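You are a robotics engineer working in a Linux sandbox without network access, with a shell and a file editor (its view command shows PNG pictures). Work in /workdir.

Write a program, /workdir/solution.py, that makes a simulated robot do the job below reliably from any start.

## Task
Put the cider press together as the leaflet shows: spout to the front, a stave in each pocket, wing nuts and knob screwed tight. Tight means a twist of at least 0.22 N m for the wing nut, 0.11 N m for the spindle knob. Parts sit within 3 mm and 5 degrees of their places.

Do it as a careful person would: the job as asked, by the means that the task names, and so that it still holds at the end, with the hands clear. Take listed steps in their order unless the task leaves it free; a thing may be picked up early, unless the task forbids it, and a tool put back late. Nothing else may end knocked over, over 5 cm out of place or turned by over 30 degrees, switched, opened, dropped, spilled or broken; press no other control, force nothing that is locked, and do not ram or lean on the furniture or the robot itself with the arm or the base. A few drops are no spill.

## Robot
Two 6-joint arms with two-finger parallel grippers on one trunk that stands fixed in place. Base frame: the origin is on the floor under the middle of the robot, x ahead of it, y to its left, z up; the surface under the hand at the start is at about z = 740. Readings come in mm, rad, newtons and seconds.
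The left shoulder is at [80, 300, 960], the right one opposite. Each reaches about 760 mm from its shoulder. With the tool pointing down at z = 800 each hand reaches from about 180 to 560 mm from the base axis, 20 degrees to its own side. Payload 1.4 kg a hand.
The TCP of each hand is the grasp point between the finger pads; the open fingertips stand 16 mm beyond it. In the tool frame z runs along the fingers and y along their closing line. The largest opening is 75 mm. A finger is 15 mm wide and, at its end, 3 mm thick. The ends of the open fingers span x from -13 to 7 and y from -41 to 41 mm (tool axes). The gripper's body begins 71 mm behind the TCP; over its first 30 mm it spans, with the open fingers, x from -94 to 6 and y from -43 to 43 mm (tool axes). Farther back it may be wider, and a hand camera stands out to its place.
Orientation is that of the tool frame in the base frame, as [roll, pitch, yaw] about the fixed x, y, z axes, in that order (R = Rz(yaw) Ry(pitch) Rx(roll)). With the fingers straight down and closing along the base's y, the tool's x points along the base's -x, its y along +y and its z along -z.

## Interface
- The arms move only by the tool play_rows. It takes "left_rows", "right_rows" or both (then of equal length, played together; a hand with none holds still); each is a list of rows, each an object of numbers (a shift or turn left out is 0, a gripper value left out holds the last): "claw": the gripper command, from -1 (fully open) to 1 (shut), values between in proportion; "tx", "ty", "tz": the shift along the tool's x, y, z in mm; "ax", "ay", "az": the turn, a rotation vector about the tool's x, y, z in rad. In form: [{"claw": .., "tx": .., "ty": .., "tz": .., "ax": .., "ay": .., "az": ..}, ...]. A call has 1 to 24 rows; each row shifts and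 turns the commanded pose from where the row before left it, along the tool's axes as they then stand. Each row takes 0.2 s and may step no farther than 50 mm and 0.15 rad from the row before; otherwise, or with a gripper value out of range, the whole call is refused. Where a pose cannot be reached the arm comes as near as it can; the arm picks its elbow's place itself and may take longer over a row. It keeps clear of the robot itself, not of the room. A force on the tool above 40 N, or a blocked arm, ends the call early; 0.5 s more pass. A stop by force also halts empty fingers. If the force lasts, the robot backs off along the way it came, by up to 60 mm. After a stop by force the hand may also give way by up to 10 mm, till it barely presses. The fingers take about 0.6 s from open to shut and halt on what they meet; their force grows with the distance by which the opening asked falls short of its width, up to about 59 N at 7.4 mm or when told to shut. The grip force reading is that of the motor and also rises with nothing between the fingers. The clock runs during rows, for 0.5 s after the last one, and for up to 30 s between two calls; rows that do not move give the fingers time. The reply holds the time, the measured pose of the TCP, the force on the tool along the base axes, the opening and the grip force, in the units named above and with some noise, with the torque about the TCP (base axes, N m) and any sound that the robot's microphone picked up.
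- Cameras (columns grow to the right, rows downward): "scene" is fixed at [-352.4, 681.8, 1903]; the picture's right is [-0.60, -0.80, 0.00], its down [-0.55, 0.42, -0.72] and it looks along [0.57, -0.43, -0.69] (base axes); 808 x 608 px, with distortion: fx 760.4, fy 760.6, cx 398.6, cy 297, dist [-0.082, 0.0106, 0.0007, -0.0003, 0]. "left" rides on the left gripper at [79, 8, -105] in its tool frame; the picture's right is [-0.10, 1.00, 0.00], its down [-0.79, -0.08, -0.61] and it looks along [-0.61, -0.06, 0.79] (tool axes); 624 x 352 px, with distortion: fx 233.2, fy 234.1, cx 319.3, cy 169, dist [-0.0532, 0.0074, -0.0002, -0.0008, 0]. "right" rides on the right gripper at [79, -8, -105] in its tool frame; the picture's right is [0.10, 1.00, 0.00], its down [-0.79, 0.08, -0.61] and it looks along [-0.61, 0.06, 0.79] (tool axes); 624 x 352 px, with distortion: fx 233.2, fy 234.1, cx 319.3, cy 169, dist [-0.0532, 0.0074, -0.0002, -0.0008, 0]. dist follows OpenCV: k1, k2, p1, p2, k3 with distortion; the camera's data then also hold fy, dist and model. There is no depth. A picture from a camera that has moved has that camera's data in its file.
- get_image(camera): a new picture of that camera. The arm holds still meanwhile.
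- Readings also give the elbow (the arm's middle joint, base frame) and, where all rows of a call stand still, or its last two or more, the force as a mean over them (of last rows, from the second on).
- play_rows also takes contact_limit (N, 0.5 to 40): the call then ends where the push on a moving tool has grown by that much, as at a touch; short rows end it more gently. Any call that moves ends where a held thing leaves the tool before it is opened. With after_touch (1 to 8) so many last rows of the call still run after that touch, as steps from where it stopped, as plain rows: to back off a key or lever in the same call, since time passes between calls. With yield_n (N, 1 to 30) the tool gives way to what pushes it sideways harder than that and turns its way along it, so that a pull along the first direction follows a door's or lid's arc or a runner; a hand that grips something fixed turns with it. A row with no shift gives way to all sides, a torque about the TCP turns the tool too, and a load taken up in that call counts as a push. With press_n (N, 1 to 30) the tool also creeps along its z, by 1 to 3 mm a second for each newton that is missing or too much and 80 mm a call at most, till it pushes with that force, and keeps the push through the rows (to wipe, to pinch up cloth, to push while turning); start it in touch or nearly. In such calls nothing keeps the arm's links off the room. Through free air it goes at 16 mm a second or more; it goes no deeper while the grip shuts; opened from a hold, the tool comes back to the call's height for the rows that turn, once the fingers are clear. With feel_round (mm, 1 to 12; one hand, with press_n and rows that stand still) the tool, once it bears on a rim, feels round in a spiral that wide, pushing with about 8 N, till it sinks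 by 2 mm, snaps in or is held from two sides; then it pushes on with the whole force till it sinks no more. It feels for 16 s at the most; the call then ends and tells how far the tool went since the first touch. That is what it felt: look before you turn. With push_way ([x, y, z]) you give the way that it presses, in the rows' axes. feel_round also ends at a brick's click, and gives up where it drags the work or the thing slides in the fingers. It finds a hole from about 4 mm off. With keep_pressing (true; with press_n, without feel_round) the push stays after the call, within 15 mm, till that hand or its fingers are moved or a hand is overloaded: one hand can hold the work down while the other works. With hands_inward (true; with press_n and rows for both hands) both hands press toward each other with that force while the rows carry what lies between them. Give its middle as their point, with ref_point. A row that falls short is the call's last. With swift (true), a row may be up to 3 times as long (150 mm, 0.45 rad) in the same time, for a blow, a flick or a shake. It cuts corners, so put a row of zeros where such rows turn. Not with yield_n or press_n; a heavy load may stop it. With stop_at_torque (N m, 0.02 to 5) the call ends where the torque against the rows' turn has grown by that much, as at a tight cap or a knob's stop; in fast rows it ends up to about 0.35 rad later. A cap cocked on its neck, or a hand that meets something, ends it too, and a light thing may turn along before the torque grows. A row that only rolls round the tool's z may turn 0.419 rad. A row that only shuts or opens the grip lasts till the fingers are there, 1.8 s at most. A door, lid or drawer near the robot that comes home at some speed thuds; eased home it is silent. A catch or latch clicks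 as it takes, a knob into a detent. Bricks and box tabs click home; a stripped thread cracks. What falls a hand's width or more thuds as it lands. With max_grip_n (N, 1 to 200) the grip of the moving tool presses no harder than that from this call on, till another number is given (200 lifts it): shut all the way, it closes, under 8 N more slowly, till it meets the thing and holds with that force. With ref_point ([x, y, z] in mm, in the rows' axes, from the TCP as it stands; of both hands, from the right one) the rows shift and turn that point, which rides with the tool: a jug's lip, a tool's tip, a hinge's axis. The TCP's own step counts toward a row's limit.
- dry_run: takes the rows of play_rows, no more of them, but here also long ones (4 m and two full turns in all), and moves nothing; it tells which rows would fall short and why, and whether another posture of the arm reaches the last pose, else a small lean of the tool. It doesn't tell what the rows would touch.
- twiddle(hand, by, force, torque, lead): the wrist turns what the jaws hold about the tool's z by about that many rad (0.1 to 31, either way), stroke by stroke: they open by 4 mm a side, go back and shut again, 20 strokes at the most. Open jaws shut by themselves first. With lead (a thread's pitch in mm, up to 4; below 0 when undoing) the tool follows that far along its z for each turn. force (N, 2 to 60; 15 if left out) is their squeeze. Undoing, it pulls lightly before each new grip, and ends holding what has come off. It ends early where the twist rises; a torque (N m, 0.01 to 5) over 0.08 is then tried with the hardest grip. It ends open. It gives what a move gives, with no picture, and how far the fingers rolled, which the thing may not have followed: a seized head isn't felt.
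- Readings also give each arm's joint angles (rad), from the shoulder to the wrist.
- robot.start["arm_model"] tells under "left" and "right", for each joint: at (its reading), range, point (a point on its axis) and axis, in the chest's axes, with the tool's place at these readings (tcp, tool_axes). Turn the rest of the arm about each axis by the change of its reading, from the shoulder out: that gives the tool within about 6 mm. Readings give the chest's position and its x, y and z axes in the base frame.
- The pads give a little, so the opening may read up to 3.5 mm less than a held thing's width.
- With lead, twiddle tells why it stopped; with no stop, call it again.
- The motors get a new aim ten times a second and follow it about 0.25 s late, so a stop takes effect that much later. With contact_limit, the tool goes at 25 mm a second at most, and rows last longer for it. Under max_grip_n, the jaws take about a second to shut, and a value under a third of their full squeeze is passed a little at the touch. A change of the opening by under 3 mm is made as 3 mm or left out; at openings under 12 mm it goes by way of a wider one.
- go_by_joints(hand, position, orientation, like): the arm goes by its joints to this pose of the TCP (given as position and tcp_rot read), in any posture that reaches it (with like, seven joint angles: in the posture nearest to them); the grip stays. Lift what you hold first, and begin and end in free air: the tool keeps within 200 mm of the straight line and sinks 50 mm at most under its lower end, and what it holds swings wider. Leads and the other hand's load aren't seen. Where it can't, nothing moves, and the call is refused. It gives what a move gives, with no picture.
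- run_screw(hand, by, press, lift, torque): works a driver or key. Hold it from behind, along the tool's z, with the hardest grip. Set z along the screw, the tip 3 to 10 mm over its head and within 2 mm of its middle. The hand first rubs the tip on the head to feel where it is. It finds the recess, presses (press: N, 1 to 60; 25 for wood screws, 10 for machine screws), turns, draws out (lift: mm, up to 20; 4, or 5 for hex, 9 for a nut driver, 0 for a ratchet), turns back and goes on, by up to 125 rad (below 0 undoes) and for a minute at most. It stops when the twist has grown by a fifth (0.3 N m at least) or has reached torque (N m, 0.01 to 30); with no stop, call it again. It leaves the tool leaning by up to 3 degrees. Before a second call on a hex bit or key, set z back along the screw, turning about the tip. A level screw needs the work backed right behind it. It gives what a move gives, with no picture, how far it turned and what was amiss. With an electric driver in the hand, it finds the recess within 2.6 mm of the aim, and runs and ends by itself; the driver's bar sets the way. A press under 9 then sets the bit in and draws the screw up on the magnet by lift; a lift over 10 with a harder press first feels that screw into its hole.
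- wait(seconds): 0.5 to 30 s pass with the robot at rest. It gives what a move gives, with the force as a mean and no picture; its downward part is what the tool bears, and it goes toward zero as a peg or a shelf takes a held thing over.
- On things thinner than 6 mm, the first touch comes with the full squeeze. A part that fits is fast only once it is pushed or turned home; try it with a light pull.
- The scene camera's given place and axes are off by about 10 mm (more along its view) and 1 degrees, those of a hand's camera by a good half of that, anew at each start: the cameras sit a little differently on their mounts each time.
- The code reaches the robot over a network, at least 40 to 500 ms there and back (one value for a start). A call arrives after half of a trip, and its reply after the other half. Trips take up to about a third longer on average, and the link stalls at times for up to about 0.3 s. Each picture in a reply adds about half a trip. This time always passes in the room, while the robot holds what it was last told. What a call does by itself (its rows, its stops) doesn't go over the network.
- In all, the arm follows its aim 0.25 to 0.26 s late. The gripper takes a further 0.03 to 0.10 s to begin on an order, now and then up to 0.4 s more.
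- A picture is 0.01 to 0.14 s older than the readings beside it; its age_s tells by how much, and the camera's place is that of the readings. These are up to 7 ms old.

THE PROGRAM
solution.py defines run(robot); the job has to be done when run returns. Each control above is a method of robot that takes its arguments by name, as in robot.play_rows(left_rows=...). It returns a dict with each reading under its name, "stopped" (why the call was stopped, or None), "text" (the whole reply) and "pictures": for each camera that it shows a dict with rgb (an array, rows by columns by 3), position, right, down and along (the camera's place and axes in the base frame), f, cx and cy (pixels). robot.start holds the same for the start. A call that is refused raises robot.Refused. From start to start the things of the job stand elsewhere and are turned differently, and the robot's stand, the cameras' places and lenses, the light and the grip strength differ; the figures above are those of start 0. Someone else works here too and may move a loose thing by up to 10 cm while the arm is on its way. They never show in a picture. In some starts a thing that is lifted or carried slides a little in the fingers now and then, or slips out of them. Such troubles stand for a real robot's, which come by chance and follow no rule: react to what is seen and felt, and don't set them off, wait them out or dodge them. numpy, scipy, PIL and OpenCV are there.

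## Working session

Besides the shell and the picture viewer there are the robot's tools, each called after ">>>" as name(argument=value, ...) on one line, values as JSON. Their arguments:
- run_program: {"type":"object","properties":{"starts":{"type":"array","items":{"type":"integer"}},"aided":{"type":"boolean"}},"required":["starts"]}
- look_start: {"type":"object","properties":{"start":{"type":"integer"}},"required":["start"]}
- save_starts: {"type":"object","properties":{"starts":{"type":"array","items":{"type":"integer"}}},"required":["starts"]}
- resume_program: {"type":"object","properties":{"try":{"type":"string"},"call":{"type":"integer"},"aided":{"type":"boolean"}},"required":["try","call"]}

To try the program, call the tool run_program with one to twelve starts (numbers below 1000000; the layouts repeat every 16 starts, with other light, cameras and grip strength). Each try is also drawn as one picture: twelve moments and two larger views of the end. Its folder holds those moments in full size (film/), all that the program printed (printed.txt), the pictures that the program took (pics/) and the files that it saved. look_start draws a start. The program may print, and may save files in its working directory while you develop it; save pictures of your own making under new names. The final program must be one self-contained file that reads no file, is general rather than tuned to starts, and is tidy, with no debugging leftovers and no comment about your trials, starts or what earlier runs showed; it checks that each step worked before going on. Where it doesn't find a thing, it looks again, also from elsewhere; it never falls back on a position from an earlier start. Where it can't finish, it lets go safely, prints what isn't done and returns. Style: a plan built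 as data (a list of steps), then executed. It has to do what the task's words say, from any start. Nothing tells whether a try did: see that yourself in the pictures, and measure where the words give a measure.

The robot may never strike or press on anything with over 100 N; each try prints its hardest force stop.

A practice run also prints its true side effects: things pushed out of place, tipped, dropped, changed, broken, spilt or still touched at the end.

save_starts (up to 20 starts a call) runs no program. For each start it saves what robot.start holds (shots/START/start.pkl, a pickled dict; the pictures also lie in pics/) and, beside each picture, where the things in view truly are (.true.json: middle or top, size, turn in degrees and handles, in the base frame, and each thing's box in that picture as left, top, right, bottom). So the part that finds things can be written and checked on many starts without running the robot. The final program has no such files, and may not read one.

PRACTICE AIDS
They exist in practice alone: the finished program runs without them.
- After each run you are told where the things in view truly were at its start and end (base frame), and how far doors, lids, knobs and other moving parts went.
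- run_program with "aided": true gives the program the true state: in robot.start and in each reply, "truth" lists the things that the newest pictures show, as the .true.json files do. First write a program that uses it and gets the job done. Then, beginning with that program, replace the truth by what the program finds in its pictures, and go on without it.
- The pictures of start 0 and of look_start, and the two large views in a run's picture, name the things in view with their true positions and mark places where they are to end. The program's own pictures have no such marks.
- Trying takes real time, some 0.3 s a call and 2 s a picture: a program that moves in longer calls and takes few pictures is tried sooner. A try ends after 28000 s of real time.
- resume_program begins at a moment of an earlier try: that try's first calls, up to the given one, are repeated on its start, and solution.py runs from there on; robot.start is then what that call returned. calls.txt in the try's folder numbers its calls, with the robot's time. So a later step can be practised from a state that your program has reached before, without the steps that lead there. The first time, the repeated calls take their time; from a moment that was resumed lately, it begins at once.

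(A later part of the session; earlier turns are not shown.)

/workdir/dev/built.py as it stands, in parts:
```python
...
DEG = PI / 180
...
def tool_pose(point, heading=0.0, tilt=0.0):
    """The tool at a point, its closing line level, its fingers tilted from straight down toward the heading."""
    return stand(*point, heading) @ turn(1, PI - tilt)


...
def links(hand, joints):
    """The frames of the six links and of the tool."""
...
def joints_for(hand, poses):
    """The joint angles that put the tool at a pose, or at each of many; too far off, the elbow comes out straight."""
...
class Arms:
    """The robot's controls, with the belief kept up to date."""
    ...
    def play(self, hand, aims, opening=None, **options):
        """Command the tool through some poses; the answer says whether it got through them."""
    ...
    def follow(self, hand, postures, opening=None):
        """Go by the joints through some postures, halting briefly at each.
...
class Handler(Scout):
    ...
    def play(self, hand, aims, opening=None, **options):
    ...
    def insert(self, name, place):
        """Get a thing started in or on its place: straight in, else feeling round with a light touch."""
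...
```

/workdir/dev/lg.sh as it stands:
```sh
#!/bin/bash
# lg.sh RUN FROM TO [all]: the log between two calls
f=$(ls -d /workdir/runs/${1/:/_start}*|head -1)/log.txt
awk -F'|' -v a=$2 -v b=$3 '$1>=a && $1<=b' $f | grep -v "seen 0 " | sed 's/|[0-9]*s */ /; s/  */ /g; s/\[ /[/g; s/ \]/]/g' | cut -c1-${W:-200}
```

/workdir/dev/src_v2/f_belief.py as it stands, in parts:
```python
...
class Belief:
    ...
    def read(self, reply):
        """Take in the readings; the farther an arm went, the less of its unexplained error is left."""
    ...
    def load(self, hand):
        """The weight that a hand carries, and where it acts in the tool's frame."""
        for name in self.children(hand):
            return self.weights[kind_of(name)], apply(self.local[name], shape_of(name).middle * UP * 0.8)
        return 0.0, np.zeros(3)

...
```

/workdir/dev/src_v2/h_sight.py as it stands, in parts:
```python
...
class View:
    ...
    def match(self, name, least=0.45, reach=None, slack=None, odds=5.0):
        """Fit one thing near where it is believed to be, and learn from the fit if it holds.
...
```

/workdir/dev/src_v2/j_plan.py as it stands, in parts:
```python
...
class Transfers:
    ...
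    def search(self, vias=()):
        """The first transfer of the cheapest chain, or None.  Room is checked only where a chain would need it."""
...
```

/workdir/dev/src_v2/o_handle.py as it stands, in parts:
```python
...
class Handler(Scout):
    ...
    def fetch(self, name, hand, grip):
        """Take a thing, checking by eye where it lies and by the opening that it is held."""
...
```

```bash
cd /workdir; W=170 dev/lg.sh 045:125 366 462 | grep -vE "(ok) sup|lag" | head -150
```

```text
366 wait 0 {'seconds': 0.5} l [505.7 81.7 958.4] F[0.3 -0.8 -0.2] T[-0.02, -0.03, 0.0] w22.6 r [448.3 -33.9 944.1] F[-1.9 0.3 -0.7] T[-0.01, -0.02, 0.0] w75.1
366 CHECKPOINT 11 
366 FETCH plate left w 29.6 tilt 60 at [755.2 450.3 740.1]
366 travel left
367 play 24 l [715.7 395.2 909.1] F[1.7 0.2 0.8] T[-0.01, 0.05, 0.06] w43.3
368 play 4 l [721.6 435.3 898.2] F[-2.1 0.2 -0.2] T[0.0, -0.01, 0.03] w43.3
370 play 5 l [737.1 439.1 875.4] F[-2.6 -0.9 0.4] T[0.04, 0.0, 0.03] w43.3
372 play 4 l [745.2 444.7 852.7] F[-4. -1.5 0.6] T[-0.02, -0.01, -0.01] w43.3
373 play 1 l [745.5 444.5 852.5] F[-1.2 0.3 0.8] T[-0.03, 0.0, 0.0] w43.3
374 play 1 l [744.7 445.2 849.8] F[-4.8 -2.1 2.2] T[0.02, 0.06, 0.0] w43.3
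375 play 1 l [745.3 445.2 850.3] F[-11.7 -2. 1.] T[-0.01, -0.09, -0.01] w28.9
376 play 4 l [745.4 445.9 863.7] F[2.5 0.5 -2.] T[0.02, 0.04, 0.03] w28.9
377 hold plate left True [-0.4 0. 1.1] [-0.1 -0.4 0.]
377 PUT plate pan [0. 0. 21.] yaw 15 tilt 60 drop 0
378 play 24 r [295.6 -347.7 1088.9] F[0.3 0.3 -0.5] T[-0.01, -0.03, 0.02] w75.1
379 play 2 r [295.7 -347.7 1088.9] F[-0.4 0.2 -0.4] T[0.03, -0.01, 0.0] w75.1
379 travel left
380 play 24 l [509.2 111.2 1137.] F[4.1 -2.9 2.] T[-0.02, 0.0, -0.07] w28.9
381 play 13 l [532.5 37.5 1012.5] F[3.1 -3.1 1.2] T[0.02, 0.08, -0.03] w28.9
382 hold plate left True [0. -0. 0.2] [0.2 0.1 0.2]
383 play 3 l [530.9 36.8 982.8] F[-0.7 1. -1.] T[0.01, 0.01, -0.03] w28.9
384 hold plate left True [0. -0. 0.3] [0.3 0.1 0.2]
385 play 23 r [629.9 -62.1 926.7] F[-2.8 -0.4 -0.7] T[0.01, 0.02, -0.03] w75.1
386 play 3 r [632.2 -62.3 926.2] F[-0.5 -0.1 0.5] T[0.03, 0.0, 0.02] w75.1
387 play 3 r [634.1 -62.5 924.8] F[-1.4 0. 0.4] T[-0.02, 0.02, 0.0] w75.1
388 hold plate right True [-2.2 -0. -1.] [-0.2 1. 0.5]
389 play 3 l [531.7 34.4 980.1] F[1.1 -3.1 -0.8] T[-0.03, -0.02, 0.03] w28.9
389 off plate [1.1 0.1 88.3] [-0. 0. -0.1]
390 play 7 l [532.1 32.9 974.] F[2.5 -4.3 0.3] T[-0.02, 0.04, -0.01] w28.9
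390 off plate [1.5 -1.9 82.1] [-0.4 -0.2 -0.1]
390 off plate [1.5 -1.9 82.1] [-0.4 -0.2 -0.1]
391 play 6 l [532. 33.2 940.2] F[1.1 -0.5 -1.1] T[0.0, 0.01, 0.01] w28.9
391 off plate [1.3 -0.6 48.3] [-0.1 -0. 0.1]
391 off plate [1.3 -0.6 48.3] [-0.1 -0. 0.1]
392 play 6 l [531.9 31. 908.1] F[-2.9 4. -1.1] T[-0.04, 0.05, -0.01] w28.9
392 off plate [1. -2.1 16.2] [-0.1 -0.2 -0.1]
392 off plate [1. -2.1 16.2] [-0.1 -0.2 -0.1]
393 play 5 l [532.5 30.9 896.4] F[0.3 -0.1 -0.8] T[0.01, 0.03, -0.01] w28.9
393 off plate [1.5 -2.5 4.5] [-0.2 -0.2 -0.1]
393 off plate [1.5 -2.5 4.5] [-0.2 -0.2 -0.1]
394 play 2 l [532.8 31. 896.] F[1.1 -1.9 0.1] T[0.02, 0.16, -0.03] w28.9
394 off plate [1.7 -2.9 4.] [-0.3 -0.3 -0.1]
395 play 24 l [531.7 31.5 895.1] F[0.7 -1.6 1.6] T[0.02, 0.22, -0.05] w28.9
396 play 1 l [531.7 31.5 895.2] F[1.1 -1.2 1.3] T[0.06, 0.19, -0.02] w28.9
397 play 2 l [531.6 30.9 896.1] F[-0.5 0.3 -0.6] T[-0.01, 0.01, -0.07] w28.9
397 off plate [0.9 -1.5 4.3] [0.2 -0.3 0.]
398 play 24 l [532.3 29.3 894.9] F[-4.5 6.1 2.2] T[-0.04, 0.11, -0.06] w28.9
399 play 1 l [533. 30.5 895.2] F[-1.2 1.8 0.3] T[-0.03, 0.1, -0.02] w28.9
400 hold plate right True [-2.2 -0. -0.7] [-0.1 0.3 0.5]
401 play 2 l [533.5 32.4 895.8] F[-0.8 1.8 -1.5] T[0.02, -0.03, 0.05] w28.9
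401 off plate [2.8 -1.6 3.9] [0.2 -0.6 -0.]
402 play 24 l [533.9 31. 895.1] F[-0.6 0.7 1.7] T[0.02, 0.11, -0.04] w28.9
403 play 1 l [533.8 30.8 895.4] F[-0.2 -0.4 1.1] T[0.06, 0.09, -0.05] w28.9
404 play 2 l [533.1 31.8 896.1] F[-2.8 3.6 -2.2] T[-0.02, -0.02, -0.05] w28.9
404 off plate [1.8 -2.4 4.1] [-0.2 -0.3 0.2]
405 play 24 l [532.9 31. 895.5] F[0.8 -2.1 2.7] T[0.04, 0.12, -0.02] w28.9
406 play 1 l [532.7 30.9 895.8] F[1.2 -1.3 1.2] T[0.06, 0.04, -0.06] w28.9
407 hold plate right True [-2.1 -0. -0.7] [-0.1 0.2 0.5]
408 play 2 l [533.1 32. 895.7] F[-4.7 5.4 -1.3] T[0.05, -0.1, 0.0] w28.9
408 off plate [1.6 -2.6 3.5] [-0.3 -0.4 0.2]
409 play 24 l [534.1 30.8 894.9] F[-4.3 5. 0.6] T[0.08, -0.08, -0.08] w28.9
410 play 1 l [533.5 30.2 895.4] F[-1.4 0.6 0.6] T[0.04, -0.01, -0.03] w28.9
411 play 2 l [533.3 30.7 896.4] F[1.8 -2.7 -0.7] T[0.1, 0.1, 0.01] w28.9
411 off plate [2.4 -2.9 4.2] [-0.2 -0.5 0.]
412 play 24 l [533.2 31.5 895.2] F[-4.3 3.3 1.] T[-0.04, 0.01, -0.03] w28.9
413 play 1 l [533.1 31.2 895.5] F[0.5 -1. -0.6] T[0.01, 0.05, -0.03] w28.9
414 hold plate right True [-2.1 -0. -0.8] [-0.2 0. 0.5]
415 play 2 l [532.1 31.6 895.8] F[-0.6 0.5 -1.] T[-0.01, 0.02, -0.01] w28.9
415 off plate [2. -1.2 3.7] [-0.1 -0.7 0.2]
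416 hold plate right True [-1.9 -0. -0.7] [-0.2 0.2 0.4]
416 off plate [1.7 -1.3 3.4] [-0.1 -0.6 0.2]
417 play 2 l [531.3 30.8 895.4] F[2.3 -2.4 1.4] T[0.02, 0.07, -0.05] w28.9
418 play 1 l [532.6 30.6 897.3] F[1.2 0.1 0.3] T[-0.02, 0.01, 0.02] w44.0
419 play 6 l [512.4 18.7 940.2] F[0.7 0.1 -1.1] T[-0.01, 0.01, -0.02] w44.0
420 off plate [1.9 -2. 1.1] [0.3 -3.2 0.8]
420 INSPECT plate
421 play 24 l [444.1 57.8 933.9] F[2.1 -2.6 0.5] T[0.01, -0.02, 0.02] w75.1
422 play 11 l [427.8 56.1 925.9] F[1.1 -1.5 0.6] T[0.0, -0.02, 0.0] w75.1
423 play 3 l [428.6 54.3 922.9] F[-0.6 -0.5 0.3] T[0.02, -0.04, 0.01] w75.1
424 play 3 l [428. 55.9 920.2] F[0.8 -2.5 0.] T[0.02, 0.02, 0.01] w75.1
425 MISHAP the plate does not sit right
425 INSPECT plate
426 play 24 l [409.1 102.7 974.2] F[-6.5 3.7 -2.6] T[-0.03, -0.07, 0.02] w75.1
427 play 10 l [428. 114.2 987.8] F[2.3 -1. 0.8] T[-0.01, 0.01, 0.01] w75.1
428 play 3 l [428.2 113.7 986.1] F[-2.2 0.7 -0.8] T[0.01, 0.02, -0.06] w75.1
429 FETCH plate left w 29.6 tilt 35 at [545.1 50.3 787.9]
429 travel left
430 play 24 l [525.8 55.5 938.2] F[1.1 -0.4 0.] T[0.02, 0.03, 0.01] w44.0
431 play 1 l [525.8 55.5 938.2] F[-0.1 -0.5 0.2] T[0.03, 0.02, 0.01] w44.0
433 play 4 l [530.2 48.7 915.] F[-1.1 1.1 0.6] T[0.03, 0.03, 0.01] w44.0
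435 play 3 l [535.4 44.9 893.8] F[-2.3 1.1 0.1] T[-0.02, -0.01, 0.02] w44.0
436 play 2 l [535. 44.4 894.] F[-1.1 0.1 -0.1] T[0.02, 0.02, 0.01] w44.0
437 play 2 l [535.4 43.4 893.9] F[-2.6 2.5 0.] T[0.01, -0.01, -0.05] w44.0
438 play 1 l [536.7 43.2 896.9] F[-5. 3. 0.4] T[-0.01, -0.09, -0.02] w44.0
439 play 1 l [537.6 42.3 897.5] F[-0.6 0.7 0.9] T[0.1, -0.04, -0.01] w28.9
440 play 13 l [538.3 44.9 986.1] F[-2.6 0.5 -2.2] T[0.01, -0.03, 0.0] w28.9
441 hold plate left True [-0.3 0. 0.4] [0.4 0. 0.5]
441 PUT plate pan [0. 0. 21.] yaw 30 tilt 35 drop 0
441 travel left
442 play 6 l [535.3 44.2 1003.4] F[1.8 -0.9 -0.6] T[0.02, 0.0, -0.03] w28.9
443 hold plate left True [-0. 0. 0.1] [-0.3 0. -0.5]
444 play 4 l [535. 43.2 986.4] F[3.1 -0.6 -0.3] T[0.01, 0.0, 0.01] w28.9
445 L pan NO sup 0.28 seen 17 sur 0 [0. 0.1 -0.] [0. -0. -0.1]
445 hold plate left True [-0. -0. 0.2] [-0.3 0. -0.3]
446 play 21 r [407.2 24.7 933.7] F[1.2 0.6 -0.4] T[-0.02, 0.04, 0.03] w75.1
447 hold plate right True [-0.3 -0.2 -0.2] [-0.5 -0.1 -0.4]
448 play 2 l [536.1 43.2 984.8] F[7.5 -5. 0.5] T[0.04, 0.06, 0.06] w28.9
448 off plate [-1.1 -1.4 88.1] [-0.1 0. -0.2]
449 play 1 l [536.4 44.1 984.1] F[3.6 -2.1 0.3] T[0.01, 0.01, 0.01] w28.9
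449 off plate [-0.3 -0.7 87.5] [-0.1 -0.1 -0.2]
450 play 6 l [535.2 44.7 973.5] F[-0.3 -0.6 -0.5] T[0.0, 0.05, 0.05] w28.9
450 off plate [-1.3 1.3 77.] [0.2 0.2 -0.1]
450 off plate [-1.3 1.3 77.] [0.2 0.2 -0.1]
451 play 6 l [535.2 43.7 939.9] F[0. -0.6 -0.6] T[-0.03, 0.03, -0.06] w28.9
451 off plate [-0.4 1. 43.4] [-0. 0. -0.]
451 off plate [-0.4 1. 43.4] [-0. 0. -0.]
452 play 5 l [535.7 41.9 926.7] F[-0.6 -0.2 -1.3] T[0.03, 0.06, -0.01] w28.9
452 off plate [-0.4 -0.1 30.2] [0.1 0.1 0.]
452 off plate [-0.4 -0.1 30.2] [0.1 0.1 0.]
453 play 5 l [533.8 41.2 913.] F[1.5 1.1 -0.7] T[0.0, 0.04, -0.03] w28.9
453 off plate [-2.2 0.6 16.5] [0.2 0. 0.]
453 off plate [-2.2 0.6 16.5] [0.2 0. 0.]
454 play 5 l [535.2 41.4 900.4] F[-1.5 1. 0.6] T[0.04, 0.08, 0.02] w28.9
454 off plate [-1.2 -0.3 3.9] [0.1 -0.1 0.1]
454 off plate [-1.2 -0.3 3.9] [0.1 -0.1 0.1]
455 play 2 l [534. 41.1 898.9] F[0.4 -0.7 -0.3] T[0.02, 0.01, -0.01] w28.9
455 off plate [-1.8 0.4 2.4] [0.1 -0.1 0.1]
455 off plate [-1.8 0.4 2.4] [0.1 -0.1 0.1]
456 hold plate right True [-0.5 -0.2 -0.1] [-0.5 -0. -0.4]
456 off plate [-1.7 0.1 2.4] [0.1 -0. 0.1]
457 play 1 l [534.5 39.3 897.8] F[-5.8 4.2 -0.7] T[-0.09, 0.01, -0.04] w28.9
458 play 1 l [532.4 37.2 898.7] F[4.7 -2.1 -0.3] T[0.07, 0.05, -0.02] w44.0
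459 play 5 l [517.3 44.6 944.8] F[0.1 1.5 -0.7] T[0.01, -0.03, -0.02] w44.0
460 off plate [-0.9 -1.9 0.3] [-0.2 -0.4 -0.]
461 wait 0 {'seconds': 0.5} l [517.3 44.5 944.9] F[1. 0.2 -0.7] T[-0.04, -0.01, 0.02] w44.0 r [406.9 24.6 933.6] F[0.9 0.7 -0.7] T[0.01, -0.04, -0.02] w75.1
461 CHECKPOINT 12 
461 FETCH yoke left w 7.4 tilt 60 at [679.5 52.1 749.2]
461 travel left
462 play 17 l [660.9 76.7 912.9] F[0.1 0.3 0.3] T[-0.01, 0.0, -0.01] w21.1
```

```bash
cd /workdir; ls shots | head -3; ls shots/0; python - <<'E'
import json,glob
f=sorted(glob.glob('shots/0/**/*scene*.true.json',recursive=True))[0]
d=json.load(open(f))
for t in (d if isinstance(d,list) else d.get('things',d)):
    print({k:v for k,v in t.items() if k!='box'})
E
ls runs/045_start125 | grep -vE "^[vpc][0-9]"
```

```text
0
1
10
pics
start.pkl
{'name': 'juice pan', 'centre': [364.0, -302.0, 752.0], 'size': [236.0, 184.0, 24.0], 'yaw': 85.0, 'tilt': 0, 'foot_top_z': [740.0, 764.0]}
{'name': 'oak stave', 'centre': [307.0, 337.0, 796.0], 'size': [10.0, 32.0, 100.0], 'yaw': -96.0, 'tilt': 0, 'foot_top_z': [746.0, 846.0]}
{'name': 'oak stave', 'centre': [303.0, 303.0, 796.0], 'size': [10.0, 32.0, 100.0], 'yaw': -96.0, 'tilt': 0, 'foot_top_z': [746.0, 846.0]}
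{'name': 'oak stave', 'centre': [300.0, 269.0, 796.0], 'size': [10.0, 32.0, 100.0], 'yaw': -96.0, 'tilt': 0, 'foot_top_z': [746.0, 846.0]}
{'name': 'oak stave', 'centre': [296.0, 235.0, 796.0], 'size': [10.0, 32.0, 100.0], 'yaw': -96.0, 'tilt': 0, 'foot_top_z': [746.0, 846.0]}
{'name': 'oak stave', 'centre': [293.0, 201.0, 796.0], 'size': [10.0, 32.0, 100.0], 'yaw': -96.0, 'tilt': 0, 'foot_top_z': [746.0, 846.0]}
{'name': 'oak stave', 'centre': [371.0, 313.0, 796.0], 'size': [10.0, 32.0, 100.0], 'yaw': -96.0, 'tilt': 0, 'foot_top_z': [746.0, 846.0]}
{'name': 'oak stave', 'centre': [367.0, 279.0, 796.0], 'size': [10.0, 32.0, 100.0], 'yaw': -96.0, 'tilt': 0, 'foot_top_z': [746.0, 846.0]}
{'name': 'oak stave', 'centre': [364.0, 245.0, 796.0], 'size': [10.0, 32.0, 100.0], 'yaw': -96.0, 'tilt': 0, 'foot_top_z': [746.0, 846.0]}
{'name': 'oak stave', 'centre': [360.0, 211.0, 796.0], 'size': [10.0, 32.0, 100.0], 'yaw': -96.0, 'tilt': 0, 'foot_top_z': [746.0, 846.0]}
{'name': 'basket hoop', 'centre': [613.0, 237.0, 750.0], 'size': [136.0, 134.0, 21.0], 'yaw': 102.0, 'tilt': 0, 'foot_top_z': [740.0, 761.0]}
{'name': 'pressing plate', 'centre': [519.0, 449.0, 790.0], 'size': [94.0, 94.0, 100.0], 'yaw': 140.0, 'tilt': 0, 'foot_top_z': [740.0, 840.0]}
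{'name': 'press yoke', 'centre': [679.0, 59.0, 792.0], 'size': [244.0, 34.0, 102.0], 'yaw': -178.0, 'tilt': 8, 'foot_top_z': [725.0, 859.0]}
{'name': 'post washer', 'centre': [309.0, 16.0, 755.0], 'size': [26.0, 26.0, 2.0], 'yaw': -79.0, 'tilt': 0, 'foot_top_z': [754.0, 756.0]}
{'name': 'post washer', 'centre': [319.0, -35.0, 755.0], 'size': [26.0, 26.0, 2.0], 'yaw': -79.0, 'tilt': 0, 'foot_top_z': [754.0, 756.0]}
{'name': 'hand wheel', 'centre': [545.0, -217.0, 746.0], 'size': [112.0, 112.0, 17.0], 'yaw': -88.0, 'tilt': 0, 'foot_top_z': [738.0, 755.0]}
calls.txt
film
film.png
log.txt
pics
printed.txt
solution.py
```

```bash
cd /workdir; grep -n "^TABLE\|TABLE =" src/*.py; python - <<'E'
import json,glob
seen=set()
for f in sorted(glob.glob('shots/*/pics/*.true.json')):
  d=json.load(open(f))
  for t in (d if isinstance(d,list) else d.get('things',d)):
    if t['name'] not in seen:
        seen.add(t['name']);print({k:v for k,v in t.items() if k!='box'})
E
cat dev/t53.py; python dev/t53.py 045:125 base,pan,plate,hoop,"stave 1" 366 420 460 2>&1 | head -30
```

```text
src/a_geom.py:22:TABLE = 740.0
{'name': 'juice pan', 'centre': [364.0, -302.0, 752.0], 'size': [236.0, 184.0, 24.0], 'yaw': 85.0, 'tilt': 0, 'foot_top_z': [740.0, 764.0]}
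{'name': 'oak stave', 'centre': [307.0, 337.0, 796.0], 'size': [10.0, 32.0, 100.0], 'yaw': -96.0, 'tilt': 0, 'foot_top_z': [746.0, 846.0]}
{'name': 'basket hoop', 'centre': [613.0, 237.0, 750.0], 'size': [136.0, 134.0, 21.0], 'yaw': 102.0, 'tilt': 0, 'foot_top_z': [740.0, 761.0]}
{'name': 'pressing plate', 'centre': [519.0, 449.0, 790.0], 'size': [94.0, 94.0, 100.0], 'yaw': 140.0, 'tilt': 0, 'foot_top_z': [740.0, 840.0]}
{'name': 'press yoke', 'centre': [679.0, 59.0, 792.0], 'size': [244.0, 34.0, 102.0], 'yaw': -178.0, 'tilt': 8, 'foot_top_z': [725.0, 859.0]}
{'name': 'post washer', 'centre': [309.0, 16.0, 755.0], 'size': [26.0, 26.0, 2.0], 'yaw': -79.0, 'tilt': 0, 'foot_top_z': [754.0, 756.0]}
{'name': 'hand wheel', 'centre': [545.0, -217.0, 746.0], 'size': [112.0, 112.0, 17.0], 'yaw': -88.0, 'tilt': 0, 'foot_top_z': [738.0, 755.0]}
"""t53.py RUN names(,) calls: believed poses before each view."""
import sys;sys.path.insert(0,'/workdir/dev')
from show import *
for n in map(int,sys.argv[3:]):
    try:d,B=shot(sys.argv[1],n)
    except FileNotFoundError:continue
    print(n,d['cam'][0],*[f"{m} {B.pose(m)[:3,3].round().astype(int).tolist()} y{yaw_of(B.pose(m))/DEG:.0f} l{lean_of(B.pose(m))/DEG:.0f}" for m in sys.argv[2].split(',') if m in B.local])
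420 l base [544, 53, 740] y-0 l0 pan [543, 52, 766] y-0 l0 plate [544, 52, 787] y15 l0 hoop [543, 52, 852] y15 l0 stave 1 [599, 52, 769] y-1 l0
460 l base [544, 53, 740] y-0 l0 pan [543, 53, 766] y-0 l0 plate [544, 53, 787] y30 l0 hoop [543, 52, 852] y15 l0 stave 1 [599, 52, 769] y-1 l0
```

```bash
cd /workdir; W=190 dev/lg.sh 045:125 461 520 | grep -vE "(ok) sup" | head -90; head -5 runs/045_start125/calls.txt | cut -c1-300
```

```text
461 wait 0 {'seconds': 0.5} l [517.3 44.5 944.9] F[1. 0.2 -0.7] T[-0.04, -0.01, 0.02] w44.0 r [406.9 24.6 933.6] F[0.9 0.7 -0.7] T[0.01, -0.04, -0.02] w75.1
461 CHECKPOINT 12 
461 FETCH yoke left w 7.4 tilt 60 at [679.5 52.1 749.2]
461 travel left
462 play 17 l [660.9 76.7 912.9] F[0.1 0.3 0.3] T[-0.01, 0.0, -0.01] w21.1
462 lag [-0. 0.3 -0.3 0.5 0.1 0.2] sag [-0.2 0.3 -0.7 0.8 -0.3 0.]
464 play 4 l [668.3 61.8 888.8] F[-4.1 0.7 0.3] T[-0.04, 0.04, -0.01] w21.1
466 play 4 l [675.2 50. 870.4] F[1.2 -0.9 0.8] T[0.0, -0.04, -0.04] w21.1
467 play 2 l [670.5 50.6 863.1] F[-4. 1.6 -1.3] T[-0.02, -0.04, -0.02] w21.1
468 play 1 l [674. 51.6 873.6] F[-2.6 0. -3.1] T[0.01, -0.08, 0.01] w21.1
469 play 1 l [671.2 54.2 864.9] F[-12.2 0.9 -0.1] T[0.09, -0.08, 0.04] w21.1
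470 play 1 l [671.8 53.9 869.1] F[-2.5 0.9 0.4] T[0.0, -0.01, 0.0] w0.0
470 MISHAP the fingers closed to 0.0 mm on the yoke
471 play 1 l [672.1 53.5 869.] F[3.9 -0.2 0.7] T[-0.02, 0.02, -0.02] w21.1
472 play 5 l [662.1 77.2 910.4] F[3.7 -1.3 -0.6] T[0.0, 0.05, 0.02] w21.1
472 INSPECT yoke
473 play 11 l [587.2 117.5 954.5] F[1. -0.6 -1.] T[-0.02, -0.02, -0.05] w75.1
473 lag [-0.1 -0. -0.2 -0.2 -0.1 -0.3] sag [-0.3 0. -1. 0.9 -0.3 -0.]
474 L yoke NO sup 0.17 seen 240 sur 3 [-0.1 1. 0.] [-0.2 -0. 0.]
475 play 24 r [707.4 -24.9 834.9] F[-2.3 -0.3 0.8] T[-0.03, 0.05, 0.01] w75.1
476 play 1 r [707.4 -24.9 834.9] F[-2.4 0. 0.1] T[-0.01, -0.03, 0.01] w75.1
476 lag [0. 0.5 -0.7 0.1 -0. -0.1] sag [0.1 0.2 -0.7 0.4 0.3 0.2]
477 R cradle NO sup 0.08 seen 133 sur 5 [0.5 -0.5 0.5] [0.4 -0.1 -0.1]
477 settle cradle 1 36[705. 68. 754.] 33[705. 68. 754.] 28[699. 51. 754.]
477 R yoke NO sup 0.21 seen 239 sur 12 [0.3 -4.1 -0.7] [-0.3 0.3 -0.8]
477 FIND yoke
478 play 13 l [667.5 176.9 904.1] F[0.4 0. 1.1] T[0.02, 0.0, -0.01] w75.1
479 play 3 l [664.2 178.3 897.8] F[1.1 0. 0.7] T[0.02, 0.01, 0.03] w75.1
479 lag [0.1 -0.3 -0. -0.1 0. 0.] sag [-0.2 -0.2 0.1 0. -0.2 0.]
480 L yoke NO sup 0.09 seen 427 sur 2 [0.5 -1.3 0.6] [0.2 0.5 0.]
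481 play 5 r [712.8 -62.8 877.2] F[6.9 1.5 0.] T[0.03, -0.03, -0.02] w75.1
482 play 3 r [711.4 -62.2 878.] F[-1. 0.4 0.3] T[0.03, 0.03, -0.03] w75.1
482 lag [-0. -0.3 0.5 -0.3 -0. -0.] sag [0.1 -0.5 0.6 -0. 0.3 -0.1]
483 R yoke NO sup 0.14 seen 210 sur 5 [-0.1 -1. -0.2] [0.5 0.7 0.1]
483 settle yoke 2 143[746. 72. 762.] 142[746. 72. 761.] 141[745. 72. 761.]
483 INSPECT yoke
484 play 8 l [736.8 180.7 847.3] F[-5.4 -0.1 -0.7] T[0.03, -0.01, 0.03] w75.1
484 lag [-0. -0.3 0.2 -0.2 -0.2 0.1] sag [-0.2 -0.4 0.2 -0. -0.3 0.]
485 FETCH yoke left w 25.5 tilt 47 at [704.8 42.1 763.3]
485 travel left
486 play 7 l [665.7 147.2 835.9] F[-5.4 1.6 -0.8] T[-0.02, -0.04, 0.0] w40.0
486 lag [-0.2 -0.1 -0.1 -0. 0. -0.] sag [-0.3 -0.4 0.2 -0. -0.3 0.]
487 L plate NO sup 0.22 seen 16 sur 8 [0. -0.1 -0.5] [0.4 -0.5 0.2]
488 play 4 l [672.7 130.6 815.3] F[1.4 -0.2 0.8] T[-0.02, 0.01, -0.03] w40.0
489 L stave 2 NO sup 0.46 seen 132 sur 6 [0.5 0.1 0.1] [0.2 0.3 -0.7]
489 L pan NO sup 0.42 seen 339 sur 9 [0. 0.1 -0.5] [-0.1 -0. 0.]
489 L stave 6 NO sup 0.39 seen 50 sur 1 [0.1 0.1 0.1] [-0.2 0.1 0.1]
490 play 4 l [675.2 124.1 792.5] F[-3. -0.5 0.3] T[-0.03, -0.03, -0.08] w40.0
491 play 1 l [676.1 124.1 792.5] F[-4. 0.3 -0.7] T[-0.05, -0.02, -0.03] w25.9
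492 play 6 l [675.9 125.2 814.2] F[-1.1 0.2 -4.] T[0.25, 0.18, 0.03] w25.9
493 L stave 2 NO sup 0.38 seen 139 sur 3 [0.3 -0.1 -0.] [-0.2 -0.3 -0.9]
493 L plate NO sup 0.41 seen 51 sur 1 [0.3 -0.1 0.2] [-0.1 -0.1 -0.1]
493 L pan NO sup 0.39 seen 341 sur 4 [-0.1 -0.1 -0.5] [0. -0.1 0.]
493 hold yoke left True [0.9 0.3 0.2] [-0. 0.9 0.2]
493 PUT yoke None [454.3 -289.9 757.] yaw 40 tilt 51 drop 0.0
494 play 24 r [292.8 -349.6 1084.] F[0.6 0. 0.6] T[0.01, -0.05, -0.02] w75.1
495 play 1 r [292.8 -349.6 1084.] F[0.4 0.5 0.8] T[-0.01, -0.02, -0.01] w75.1
496 play 3 r [293.6 -350.1 1085.4] F[-0.8 0.2 -1.1] T[-0.01, 0.01, 0.0] w75.1
496 lag [0.2 -0.2 -0.2 0.1 0.2 0.2] sag [0.2 -0. -0.7 1. 0.4 0.]
496 travel left
497 play 24 l [427.3 64.4 1077.] F[1. 0. -3.6] T[0.27, 0.17, -0.01] w25.9
498 play 21 l [395.1 -203.5 813.4] F[-0.4 0. -2.3] T[0.14, 0.14, 0.02] w25.9 stopped in row 21 (left hand): the arm was blocked; the commanded pose is now the measured one
498 lag [0.1 -0.5 -0.7 -5.3 -0.1 -0.2] sag [-0.3 -0.2 -0.2 1. -0.3 0.2]
498 MISHAP the left arm was stopped on its way: stopped in row 21 (left hand): the arm was blocked; the commanded pose is now the measured one
499 play 5 l [390.1 -195.6 831.6] F[0.9 -0.7 -2.3] T[0.14, 0.14, 0.02] w25.9 stopped in row 5 (left hand): the arm was blocked; the commanded pose is now the measured one
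500 hold yoke left True [-0.2 0. -0.1] [0.2 -0.8 0.1]
500 PUT yoke None [462.5 -296.8 757.] yaw 60 tilt 50 drop 0.0
500 travel left
501 play 9 l [384.7 -244.8 842.1] F[0.5 -1.5 -2.7] T[0.14, 0.28, 0.0] w25.9 stopped in row 9 (left hand): the arm was blocked; the commanded pose is now the measured one
501 lag [0.1 0.7 -0.1 -0.6 -0.4 -1.4] sag [-0.3 -0.2 -0.2 1. -0.3 0.2]
501 MISHAP the left arm was stopped on its way: stopped in row 9 (left hand): the arm was blocked; the commanded pose is now the measured one
502 play 5 l [382.3 -240.2 862.2] F[-0.2 0.4 -2.6] T[0.06, 0.22, 0.06] w25.9 stopped in row 5 (left hand): the arm was blocked; the commanded pose is now the measured one
503 hold yoke left True [0.2 0. 0.1] [0.1 0.5 0.]
503 PUT yoke None [347. -330. 757.] yaw 0 tilt 51 drop 0.0
503 travel left
504 play 15 l [369.7 -256.1 838.3] F[-0.8 0.3 -2.8] T[0.15, -0.02, -0.08] w25.9 stopped in row 15 (left hand): the arm was blocked; the commanded pose is now the measured one
504 lag [0.6 0.8 -0.6 -0.2 2.8 0.5] sag [-0.3 -0.2 -0.2 1. -0.3 0.2]
504 MISHAP the left arm was stopped on its way: stopped in row 15 (left hand): the arm was blocked; the commanded pose is now the measured one
505 play 5 l [368.3 -252.6 861.1] F[0.4 0.6 -3.9] T[0.26, -0.03, -0.01] w25.9 stopped in row 5 (left hand): the arm was blocked; the commanded pose is now the measured one
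506 hold yoke left True [0. 0. 0.1] [0.1 0.1 0.]
506 PUT yoke None [348.9 -340.6 757.] yaw 20 tilt 51 drop 0.0
506 travel left
507 play 8 l [332.8 -259.1 831.2] F[0.8 -0.7 -1.5] T[0.24, 0.1, 0.0] w25.9 stopped in row 8 (left hand): the arm was blocked; the commanded pose is now the measured one
507 lag [-0.1 -0.3 0.1 -1.5 -0.6 -0.9] sag [-0.3 -0.2 -0.2 1. -0.3 0.2]
507 MISHAP the left arm was stopped on its way: stopped in row 8 (left hand): the arm was blocked; the commanded pose is now the measured one
508 play 5 l [331.2 -253.8 853.6] F[1. -1.5 -2.4] T[0.25, 0.1, 0.01] w25.9 stopped in row 5 (left hand): the arm was blocked; the commanded pose is now the measured one
509 hold yoke left True [0. -0. 0.1] [0.1 0.2 0.]
509 PUT yoke None [348.9 -240.6 757.] yaw 20 tilt 51 drop 0.0
509 travel left
510 play 9 l [331.7 -162.4 823.9] F[0.2 -1. -2.2] T[0.29, 0.08, 0.0] w25.9 stopped in row 9 (left hand): the arm was blocked; the commanded pose is now the measured one
1 7.0 s play_rows
2 12.5 s play_rows
3 14.7 s play_rows
4 14.8 s get_image
5 26.2 s play_rows
```

```bash
cd /workdir; cat dev/near.py | head -40; cat dev/show.py | head -60
```

```text
"""python dev/near.py RUN name calls...: zoom on a thing, raw and with the belief."""
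import sys;sys.path.insert(0,'/workdir/dev')
from show import *
run,name=sys.argv[1:3];ims=[];labs=[];R=int(os.environ.get('R',40));k=320/(2*R)
for a in sys.argv[3:]:
    n=int(a.rstrip('rb'));d,B=shot(run,n);sh=B.shapes(d['cam']+' camera');pic=Picture(d['pic'])
    if os.path.exists(f'{rundir(run)}/p{n:04d}.pkl') and not os.environ.get('PRIOR'):
        P=pickle.load(open(f'{rundir(run)}/p{n:04d}.pkl','rb'))[1];sh={m:(sh[m][0] if m in sh else shape_of(m),p) for m,p in P.items()}
    c=np.clip(pic.project(apply(sh[name][1],sh[name][0].middle)),R,pic.size-R-1).astype(int);crop=(c[0]-R,c[1]-R,c[0]+R,c[1]+R)
    for raw in ((1,0) if a.endswith('b') else (a.endswith('r'),)):
        ims.append(draw({} if raw else sh,pic,d['cam']!='scene',k,crop,r=6));labs.append(f"{n} {d['cam']}")
sheet(ims,min(len(ims),int(os.environ.get('COLS',4))),'/workdir/view/a.png',1,labs)
"""python dev/show.py RUN call call ... : pictures with the belief after each was used."""
import sys;sys.path.insert(0,'/workdir/dev')
from built import *
import pickle,glob,os
exec(open('/workdir/dev/viz.py').read())
def rundir(r): return sorted(glob.glob('/workdir/runs/'+r.replace(':','_start')+'*'))[0]
def shot(run,n):
    d=pickle.load(open(f'{rundir(run)}/v{n:04d}.pkl','rb'));B=Belief();B.__dict__.update(d['belief']);B.cov=B.cov.astype(float);return d,B
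if __name__=='__main__':
    run=sys.argv[1];ims=[];labs=[];k=float(os.environ.get('K',1.5));crop=eval(os.environ.get('CROP','None'))
    for a in sys.argv[2:]:
        n=int(a.rstrip('r'));d,B=shot(run,n);sh=B.shapes(d['cam']+' camera');pic=Picture(d['pic'])
        if os.path.exists(f'{rundir(run)}/p{n:04d}.pkl') and not os.environ.get('PRIOR'):
            P=pickle.load(open(f'{rundir(run)}/p{n:04d}.pkl','rb'))[1];sh={m:(sh[m][0] if m in sh else shape_of(m),p) for m,p in P.items()}
        ims.append(draw({} if a.endswith('r') else sh,pic,d['cam']!='scene',k if d['cam']!='scene' or crop else k*.58,crop,r=4));labs.append(f"{n} {d['cam']}")
    sheet(ims,int(os.environ.get('COLS',2 if len(ims)>1 else 1)),'/workdir/view/a.png',1,labs)
```

```bash
cd /workdir; cat > dev/t60.py <<'E'
"""t60.py runs: the last approach moves of each fetch."""
import sys,re,glob,numpy as np,collections
C=collections.Counter();big=[]
for f in sorted(sum((glob.glob(f'/workdir/runs/{r}*/log.txt') for r in sys.argv[1:]),[])):
    L=open(f).read().split('\n');i=0
    while i<len(L):
        if 'FETCH' in L[i]:
            head=L[i];P=[];j=i+1;w0=None
            while j<len(L) and not re.search('MISHAP|hold |PUT',L[j]):
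                m=re.match(r'(\d+)\|\d+s\s+play (\d+)\s+[lr] \[(.*?)\].* w([\d.]+)',L[j])
                if m:P.append((int(m[1]),int(m[2]),np.array(m[3].split(),float),float(m[4])))
                j+=1
            k=next((k for k in range(len(P)-1,0,-1) if P[k][3]<P[k-1][3]-4),None)
            if k:
                s=k-1
                while s>0 and P[s][0]==P[s-1][0]+1:s-=1
                seq=P[s:k];C[len(seq)]+=1
                if len(seq)>=3:
                    d=[np.linalg.norm(a[2]-b[2]) for a,b in zip(seq,seq[1:])]
                    if d[-1]>3.5:big.append((f.split('/')[3],head.split('FETCH')[1][:40],seq[0][0],np.round(d,1),seq[-1][2]))
            i=j
        else:i+=1
print(C)
for b in big:print(*b)
E
python dev/t60.py 040 045
```

```text
Counter({1: 126, 2: 111, 4: 85, 3: 47, 5: 2})
040_start100  yoke right w 33.6 tilt 50 at [ 667.3 -5 496 [6.5 5.4 4.3] [ 652.2 -529.4  784.1]
040_start101  plate left w 29.6 tilt 80 at [802.8 493 506 [15.6  2.6  6.6] [792.3 497.8 829.4]
040_start102  stave 2 left w 10 tilt 40 at [347.7 305 216 [1.  2.7 4.7] [334.9 305.4 845.4]
040_start107  yoke right w 33.6 tilt 50 at [594.9  -1 390 [5.6 3.4 5.8] [579.  -45.7 779.1]
040_start107  nut 1 right w 10 tilt 4 at [271.1  67.7 635 [2.8 4.6 8.1] [267.1  56.3 777.9]
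040_start111  washer 2 left w 25 tilt 20 at [324.3 -3 407 [1.5 3.6 3.7] [313.2 -45.  769.7]
040_start99  hoop left w 13.7 tilt 10 at [564.2 236. 303 [5.  4.4 3.9] [534.3 183.2 766.8]
040_start99  yoke left w 25.5 tilt 48 at [713.6  10. 398 [2.4 3.9 4.2] [709.1  73.8 772.8]
045_start117  nut 1 right w 45 tilt 10 at [497.3 -80. 770 [3.5 5.6 6.2] [488.8 -71.6 763.5]
045_start119  yoke left w 33.6 tilt 36 at [612.7 164. 24 [1.2 4.3 6.9] [612.8 149.9 789.1]
045_start119  yoke left w 33.6 tilt 40 at [575.5 156. 407 [4.3 1.4 4.8] [577.7 151.4 791.1]
045_start125  stave 1 right w 32 tilt 60 at [405.6 24 97 [2.9 4.6 4. ] [413.  237.4 838.1]
045_start125  yoke left w 7.4 tilt 60 at [679.5  52.1 466 [ 8.7 11.1  9.5] [671.2  54.2 864.9]
045_start125  yoke left w 25.5 tilt 20 at [565.7 514. 542 [1.1 0.3 5.3] [525.2 538.5 780.4]
```

```bash
cd /workdir; cat src/c_hand.py | head -90; sed -n 95,207p src/a_geom.py
```

```text
# ---------------------------------------------------------------- the gripper

# Lines that a hand's camera sees on its own open gripper (the right one; the left one is its mirror image).
GRIPPER_LINES = (
    ((5.9, -40.6, 12.8), (6.5, -44.8, -13.3), (5.5, -61.2, -50.0), (3.8, -62.5, -67.6)),
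    ((3.9, -37.8, 15.5), (-7.9, -37.3, 12.9), (-44.6, -39.35, -28.5)),
    ((5.8, 40.6, 12.9), (6.2, 44.8, -12.6), (6.3, 62.4, -54.7), (6.15, 62.45, -62.7), (-33.8, 61.9, -63.0)),
    ((3.4, 37.85, 15.8), (-7.6, 37.3, 13.3), (-56.2, 40.4, -40.8)),
    ((6.65, -27.1, -64.7), (6.6, -6.5, -64.65)), ((3.05, -2.15, -65.0), (5.65, -2.75, -74.3)),
    ((1.2, -63.0, -69.6), (-37.2, -63.1, -69.5)), ((6.15, 62.45, -62.7), (4.0, 44.4, -61.7)),
    ((-1.1, -0.9, -71.0), (-1.0, 17.5, -71.05)), ((6.4, -23.2, -81.15), (6.35, 22.2, -81.1)),
    ((6.35, -23.2, -77.75), (7.2, 22.4, -78.25)))
FULL_OPENING = 75.0
FINGERTIP = 16.0


def gripper_wire(hand):
    wires = [np.array(wire) * (1, -SIDE[hand], 1) for wire in GRIPPER_LINES]
    return Shape([], [pair for wire in wires for pair in zip(wire, wire[1:])])


def camera_mount(hand):
    """Where a hand's camera is meant to sit in the tool's frame."""
    along = unit(np.array([-0.609, -0.0605 * SIDE[hand], 0.791]))
    right = unit(np.cross(along, (0, 0, 1.0)))
    return frame(np.c_[right, np.cross(along, right), along], (79, 7.8 * SIDE[hand], -105))


def slab(sections, stuff):
    """A solid through level rectangles, each given as z, (x from, to), (y from, to)."""
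    points = np.array([(xs[i], ys[j], z) for z, xs, ys in sections for i, j in ((0, 0), (1, 0), (1, 1), (0, 1))], float)
    last = 4 * len(sections) - 4
    faces = [[3, 2, 1, 0], [last, last + 1, last + 2, last + 3]]
    for k, i in itertools.product(range(0, last, 4), range(4)):
        a, b = k + i, k + (i + 1) % 4
        faces += [[a, b, b + 4], [a, b + 4, a + 4]]
    return points, faces, stuff


# A finger from root to tip: z, how far back it reaches in x, and its thickness.  Its front is at x = 6.3.
FINGER = ((-70, -93, 25.5), (-53, -93, 25), (-44, -62, 21), (-13, -31, 7.5), (13, -8, 3), (16, -4, 2.5))


@functools.lru_cache(None)
def gripper_shape(opening, grow=0.0):
    """The fingers, the body and the camera, grown all round by a margin."""
    pieces = [block((-94, 7 + grow), (-44 - grow, 44 + grow), (-101, -62 + grow), "black")]
    for sign in (-1, 1):
        pieces.append(slab([(z + grow * (z > 0), (back - grow, 6.3 + grow),
                             sorted((sign * (opening / 2 - grow), sign * (opening / 2 + thick + grow))))
                            for z, back, thick in FINGER], "black"))
    solids = [box((-94, 7), (-44, 44), (-101, -62))]
    solids += [box((back, 6.3), (-opening / 2 - thick, opening / 2 + thick), (z, below[0]))
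               for (z, back, thick), below in zip(FINGER, FINGER[1:])]
    return Shape(pieces, solids=solids)


def boxes(stuff, *ranges):
    return Shape([block(*r, stuff) for r in ranges], solids=[box(*r) for r in ranges])


GRIPPER_BODY = boxes("black", ((-94, 7), (-44, 44), (-101, -62)))
# The upper arm, the forearm, the wrist and the hand's stem with its camera, by the link that carries each.
LIMBS = {1: boxes("black", ((-36, 36), (-42, 42), (-36, 300))),
         2: boxes("black", ((-92, 36), (-38, 38), (-36, 70)), ((-88, -30), (-30, 30), (70, 275))),
         3: boxes("black", ((-80, 36), (-36, 36), (-32, 106))),
         5: boxes("black", ((-32, 32), (-32, 32), (20, 66)), ((32, 108), (-14, 14), (44, 66)),
                  ((106, 142), (-24, 24), (40, 76)))}
# The robot's own slab, its mast and the feet of its arms.
TRUNK = boxes("black", ((-100, 172), (-447, 447), (783, 860)), ((-85, 15), (-45, 45), (860, 1500)),
              ((20, 142), (238, 362), (860, 1010)), ((20, 142), (-362, -238), (860, 1010)))


@functools.lru_cache(None)
def finger_points(opening):
    """Points on the outlines and faces of both fingers, dense toward the tips."""
    zs, backs, thicks = np.transpose(FINGER)
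    points = []
    for z in (16, 14.5, 13, 10, 7, 3, -2, -7, -13, -20, -28, -36, -44, -53, -62, -70):
        back, thick = np.interp(z, zs, backs), np.interp(z, zs, thicks)
        front = np.interp(z, (13, 16), (6.3, 4))
        for x in np.linspace(back, front, math.ceil((front - back) / (4 if z > 0 else 10)) + 1):
            points += [(x, sign * (opening / 2 + y), z) for sign in (-1, 1) for y in (0, thick)]
    return np.array(points)
    return length(six[:3]), length(six[3:])


def line(a, b, far, angle):
    """Poses after a on the straight way to b, no farther apart than that."""
    count = max(math.ceil(max(np.divide(gap(a, b), (far, angle)))), 1)
    return np.array([blend(a, b, (k + 1) / count) for k in range(count)])


def length(vector):
    return float(np.linalg.norm(vector))


def unit(vectors):
    return vectors / np.maximum(np.linalg.norm(vectors, axis=-1, keepdims=True), 1e-9)


def wrap(angle, period=2 * PI):
    return (angle + period / 2) % period - period / 2


def yaw_of(pose):
    return math.atan2(pose[1, 0] - pose[0, 1], pose[0, 0] + pose[1, 1])


def unturned(pose):
    return pose @ turn(2, -yaw_of(pose))


def lean_of(pose):
    return math.acos(min(1.0, max(-1.0, pose[2, 2])))


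def degrees(first, last, step):
    return np.arange(first, last + step / 2, step) * DEG


def spread(mm, deg):
    """Covariance of a pose from its standard deviations, each one number or three."""
    return np.diag(np.r_[np.broadcast_to(mm, 3), np.broadcast_to(deg, 3) * DEG] ** 2)


def tool_pose(point, heading=0.0, tilt=0.0):
    """The tool at a point, its closing line level, its fingers tilted from straight down toward the heading."""
    return stand(*point, heading) @ turn(1, PI - tilt)


# ---------------------------------------------------------------- the arms

JOINT_LOW = np.array([-2.58, -1.536, 0.035, -1.536, -1.536, -2.059])
JOINT_HIGH = np.array([2.58, 2.059, 3.054, 1.536, 1.536, 2.059])
JOINT_AXES = (2, 1, 1, 1, 0, 2)
JOINT_STEPS = (shift(), shift(20), shift(0, 0, 264), shift(-60, 0, 245), shift(0, 0, 74.05), shift())
WRIST_TO_TCP = np.array([44, 0, 166.3])
FOREARM, FOREARM_BEND = math.hypot(60, 245), math.atan2(60, 245)
# The elbow's angle at which the arm is as good as straight.
STRAIGHT = 0.37


def shoulder(hand):
    return np.array([60.0, 300.0 * SIDE[hand], 960.0])


def tool_read(reply, hand):
    return frame(Rotation.from_euler("xyz", reply[hand + "_tcp_rot"]).as_matrix(), reply[hand + "_position"])


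def links(hand, joints):
    """The frames of the six links and of the tool."""
    pose, out = shift(*shoulder(hand)), []
    for k, (axis, step) in enumerate(zip(JOINT_AXES, JOINT_STEPS)):
        pose = pose @ step @ turn(axis, joints[..., k])
        out.append(pose)
    return out + [pose @ shift(*WRIST_TO_TCP)]


def joints_for(hand, poses):
    """The joint angles that put the tool at a pose, or at each of many; too far off, the elbow comes out straight."""
    x, y, z = np.moveaxis(poses[..., :3, 3] - poses[..., :3, :3] @ WRIST_TO_TCP - shoulder(hand), -1, 0)
    swing = np.arctan2(y, x)
    rot = turn(2, -swing) @ poses
    pitch = (np.arctan2(rot[..., 0, 2], rot[..., 2, 2]) + 0.5) % (2 * PI) - 0.5
    out, up = np.hypot(x, y) - 20 - 74.05 * np.sin(pitch), z - 74.05 * np.cos(pitch)
    bend = np.arccos(np.clip((out * out + up * up - 264 ** 2 - FOREARM ** 2) / (2 * 264 * FOREARM), -1, 1))
    lift = np.arctan2(out, up) - np.arctan2(FOREARM * np.sin(bend), 264 + FOREARM * np.cos(bend))
    elbow = bend + FOREARM_BEND
    return np.stack([swing, lift, elbow, pitch - lift - elbow, np.arcsin(np.clip(-rot[..., 1, 2], -1, 1)),
                     np.arctan2(rot[..., 1, 0], rot[..., 1, 1])], -1)


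def joint_room(joints):
    """How far the joints are from their ends and the elbow from straight."""
    return np.minimum(np.minimum(joints - JOINT_LOW, JOINT_HIGH - joints).min(-1), 0.45 * (joints[..., 2] - STRAIGHT))


def lengthwise(joints):
    """The part of a shift (3 by 3) that an arm cannot take up because it is nearly straight."""
    bend = joints[2] - FOREARM_BEND
    along = (turn(2, joints[0]) @ turn(1, joints[1] + bend / 2))[:3, 2]
    return np.outer(along, along) / (1 + (bend / 0.17) ** 2)


def joint_twists(frames):
    """The twist, in the base frame, that each joint gives the tool (6 by 6)."""
    axes = np.array([f[:3, axis] for f, axis in zip(frames, JOINT_AXES)])
    return np.c_[np.cross([f[:3, 3] for f in frames[:6]], axes), axes].T


def joint_torques(frames, point, force):
    """The torques (N m) that a force at a point of the tool's frame puts on the joints."""
    point = frames[-1][..., :3, :3] @ point + frames[-1][..., :3, 3]
    return np.stack([(np.cross(point - f[..., :3, 3], force) * f[..., :3, axis]).sum(-1)
                     for f, axis in zip(frames, JOINT_AXES)], -1) / 1000
```

```bash
cd /workdir; cat > solution.py <<'E'
import sys;sys.path.insert(0,'/workdir/dev')
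from built import *
import pickle
def run(robot):
    A=Arms(robot);rng=np.random.default_rng(1);out=[]
    for hand,point,heading,tilt in (('left',(700,250,900),-10,60),('left',(420,260,900),-20,20),('right',(560,-300,900),10,40)):
        q=joints_for(hand,tool_pose(point,heading*DEG,tilt*DEG));A.follow(hand,[q])
        q0=joints_for(hand,A.aim[hand])
        def go(qs,tag):
            A.play(hand,list(links(hand,np.array(qs))[-1]));out.append((hand,point,tag,np.array(qs),A.belief.joints[hand].copy(),A.reply[hand+'_position'],A.reply['time_s']))
        for k in range(30):
            q=q0+rng.normal(0,0.35*DEG,6);go([q],'one')
            if k%3==0:go([q],'zero')
        for k in range(20):
            q=q0+rng.normal(0,0.35*DEG,6);go([q,q,q],'three')
        for k in range(20):
            p=joints_for(hand,A.aim[hand]);q=q0+rng.normal(0,0.35*DEG,6);go(np.linspace(p,q,5)[1:],'ramp')
        for k in range(20):
            q=q0+rng.normal(0,0.35*DEG,6);go([q+a*DEG for a in (0.5,-0.45,0.35,-0.25,0.15,0)],'dither')
        q=q0.copy()
        for k in range(40):
            q=q+0.06*DEG*(1 if k<20 else -1);go([q],'creep')
    pickle.dump(out,open('track.pkl','wb'))
E
```

```text
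(no output)
```

>>> run_program(starts=[0])

```text
start 0: the program ran to its end; ended at 564 s after 423 calls; force stops 0; side effects: none; picture: runs/046_start0/film.png
truly, at the start (base frame, mm): juice pan middle [364.0, -302.0, 752.0], turned 85.0 degrees; oak stave middle [307.0, 337.0, 796.0], turned -96.0 degrees; oak stave middle [303.0, 303.0, 796.0], turned -96.0 degrees; oak stave middle [300.0, 269.0, 796.0], turned -96.0 degrees; oak stave middle [296.0, 235.0, 796.0], turned -96.0 degrees; oak stave middle [293.0, 201.0, 796.0], turned -96.0 degrees; oak stave middle [371.0, 313.0, 796.0], turned -96.0 degrees; oak stave middle [367.0, 279.0, 796.0], turned -96.0 degrees; oak stave middle [364.0, 245.0, 796.0], turned -96.0 degrees; oak stave middle [360.0, 211.0, 796.0], turned -96.0 degrees; basket hoop middle [613.0, 237.0, 750.0], turned 102.0 degrees; pressing plate middle [519.0, 449.0, 790.0], turned 140.0 degrees; press yoke middle [679.0, 59.0, 792.0], turned -178.0 degrees; post washer middle [309.0, 16.0, 755.0], turned -79.0 degrees; post washer middle [319.0, -35.0, 755.0], turned -79.0 degrees; hand wheel middle [545.0, -217.0, 746.0], turned -88.0 degrees
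truly, at the end (base frame, mm): juice pan middle [364.0, -302.0, 752.0], turned 85.0 degrees; oak stave middle [307.0, 337.0, 796.0], turned -96.0 degrees; oak stave middle [303.0, 303.0, 796.0], turned -96.0 degrees; oak stave middle [300.0, 269.0, 796.0], turned -96.0 degrees; oak stave middle [296.0, 235.0, 796.0], turned -96.0 degrees; oak stave middle [293.0, 201.0, 796.0], turned -96.0 degrees; oak stave middle [371.0, 313.0, 796.0], turned -96.0 degrees; oak stave middle [367.0, 279.0, 796.0], turned -96.0 degrees; oak stave middle [364.0, 245.0, 796.0], turned -96.0 degrees; oak stave middle [360.0, 211.0, 796.0], turned -96.0 degrees; basket hoop middle [613.0, 237.0, 750.0], turned 102.0 degrees; pressing plate middle [519.0, 449.0, 790.0], turned 140.0 degrees; press yoke middle [679.0, 59.0, 792.0], turned -178.0 degrees; post washer middle [309.0, 16.0, 755.0], turned -79.0 degrees; post washer middle [319.0, -35.0, 755.0], turned -79.0 degrees; hand wheel middle [545.0, -217.0, 746.0], turned -88.0 degrees
```

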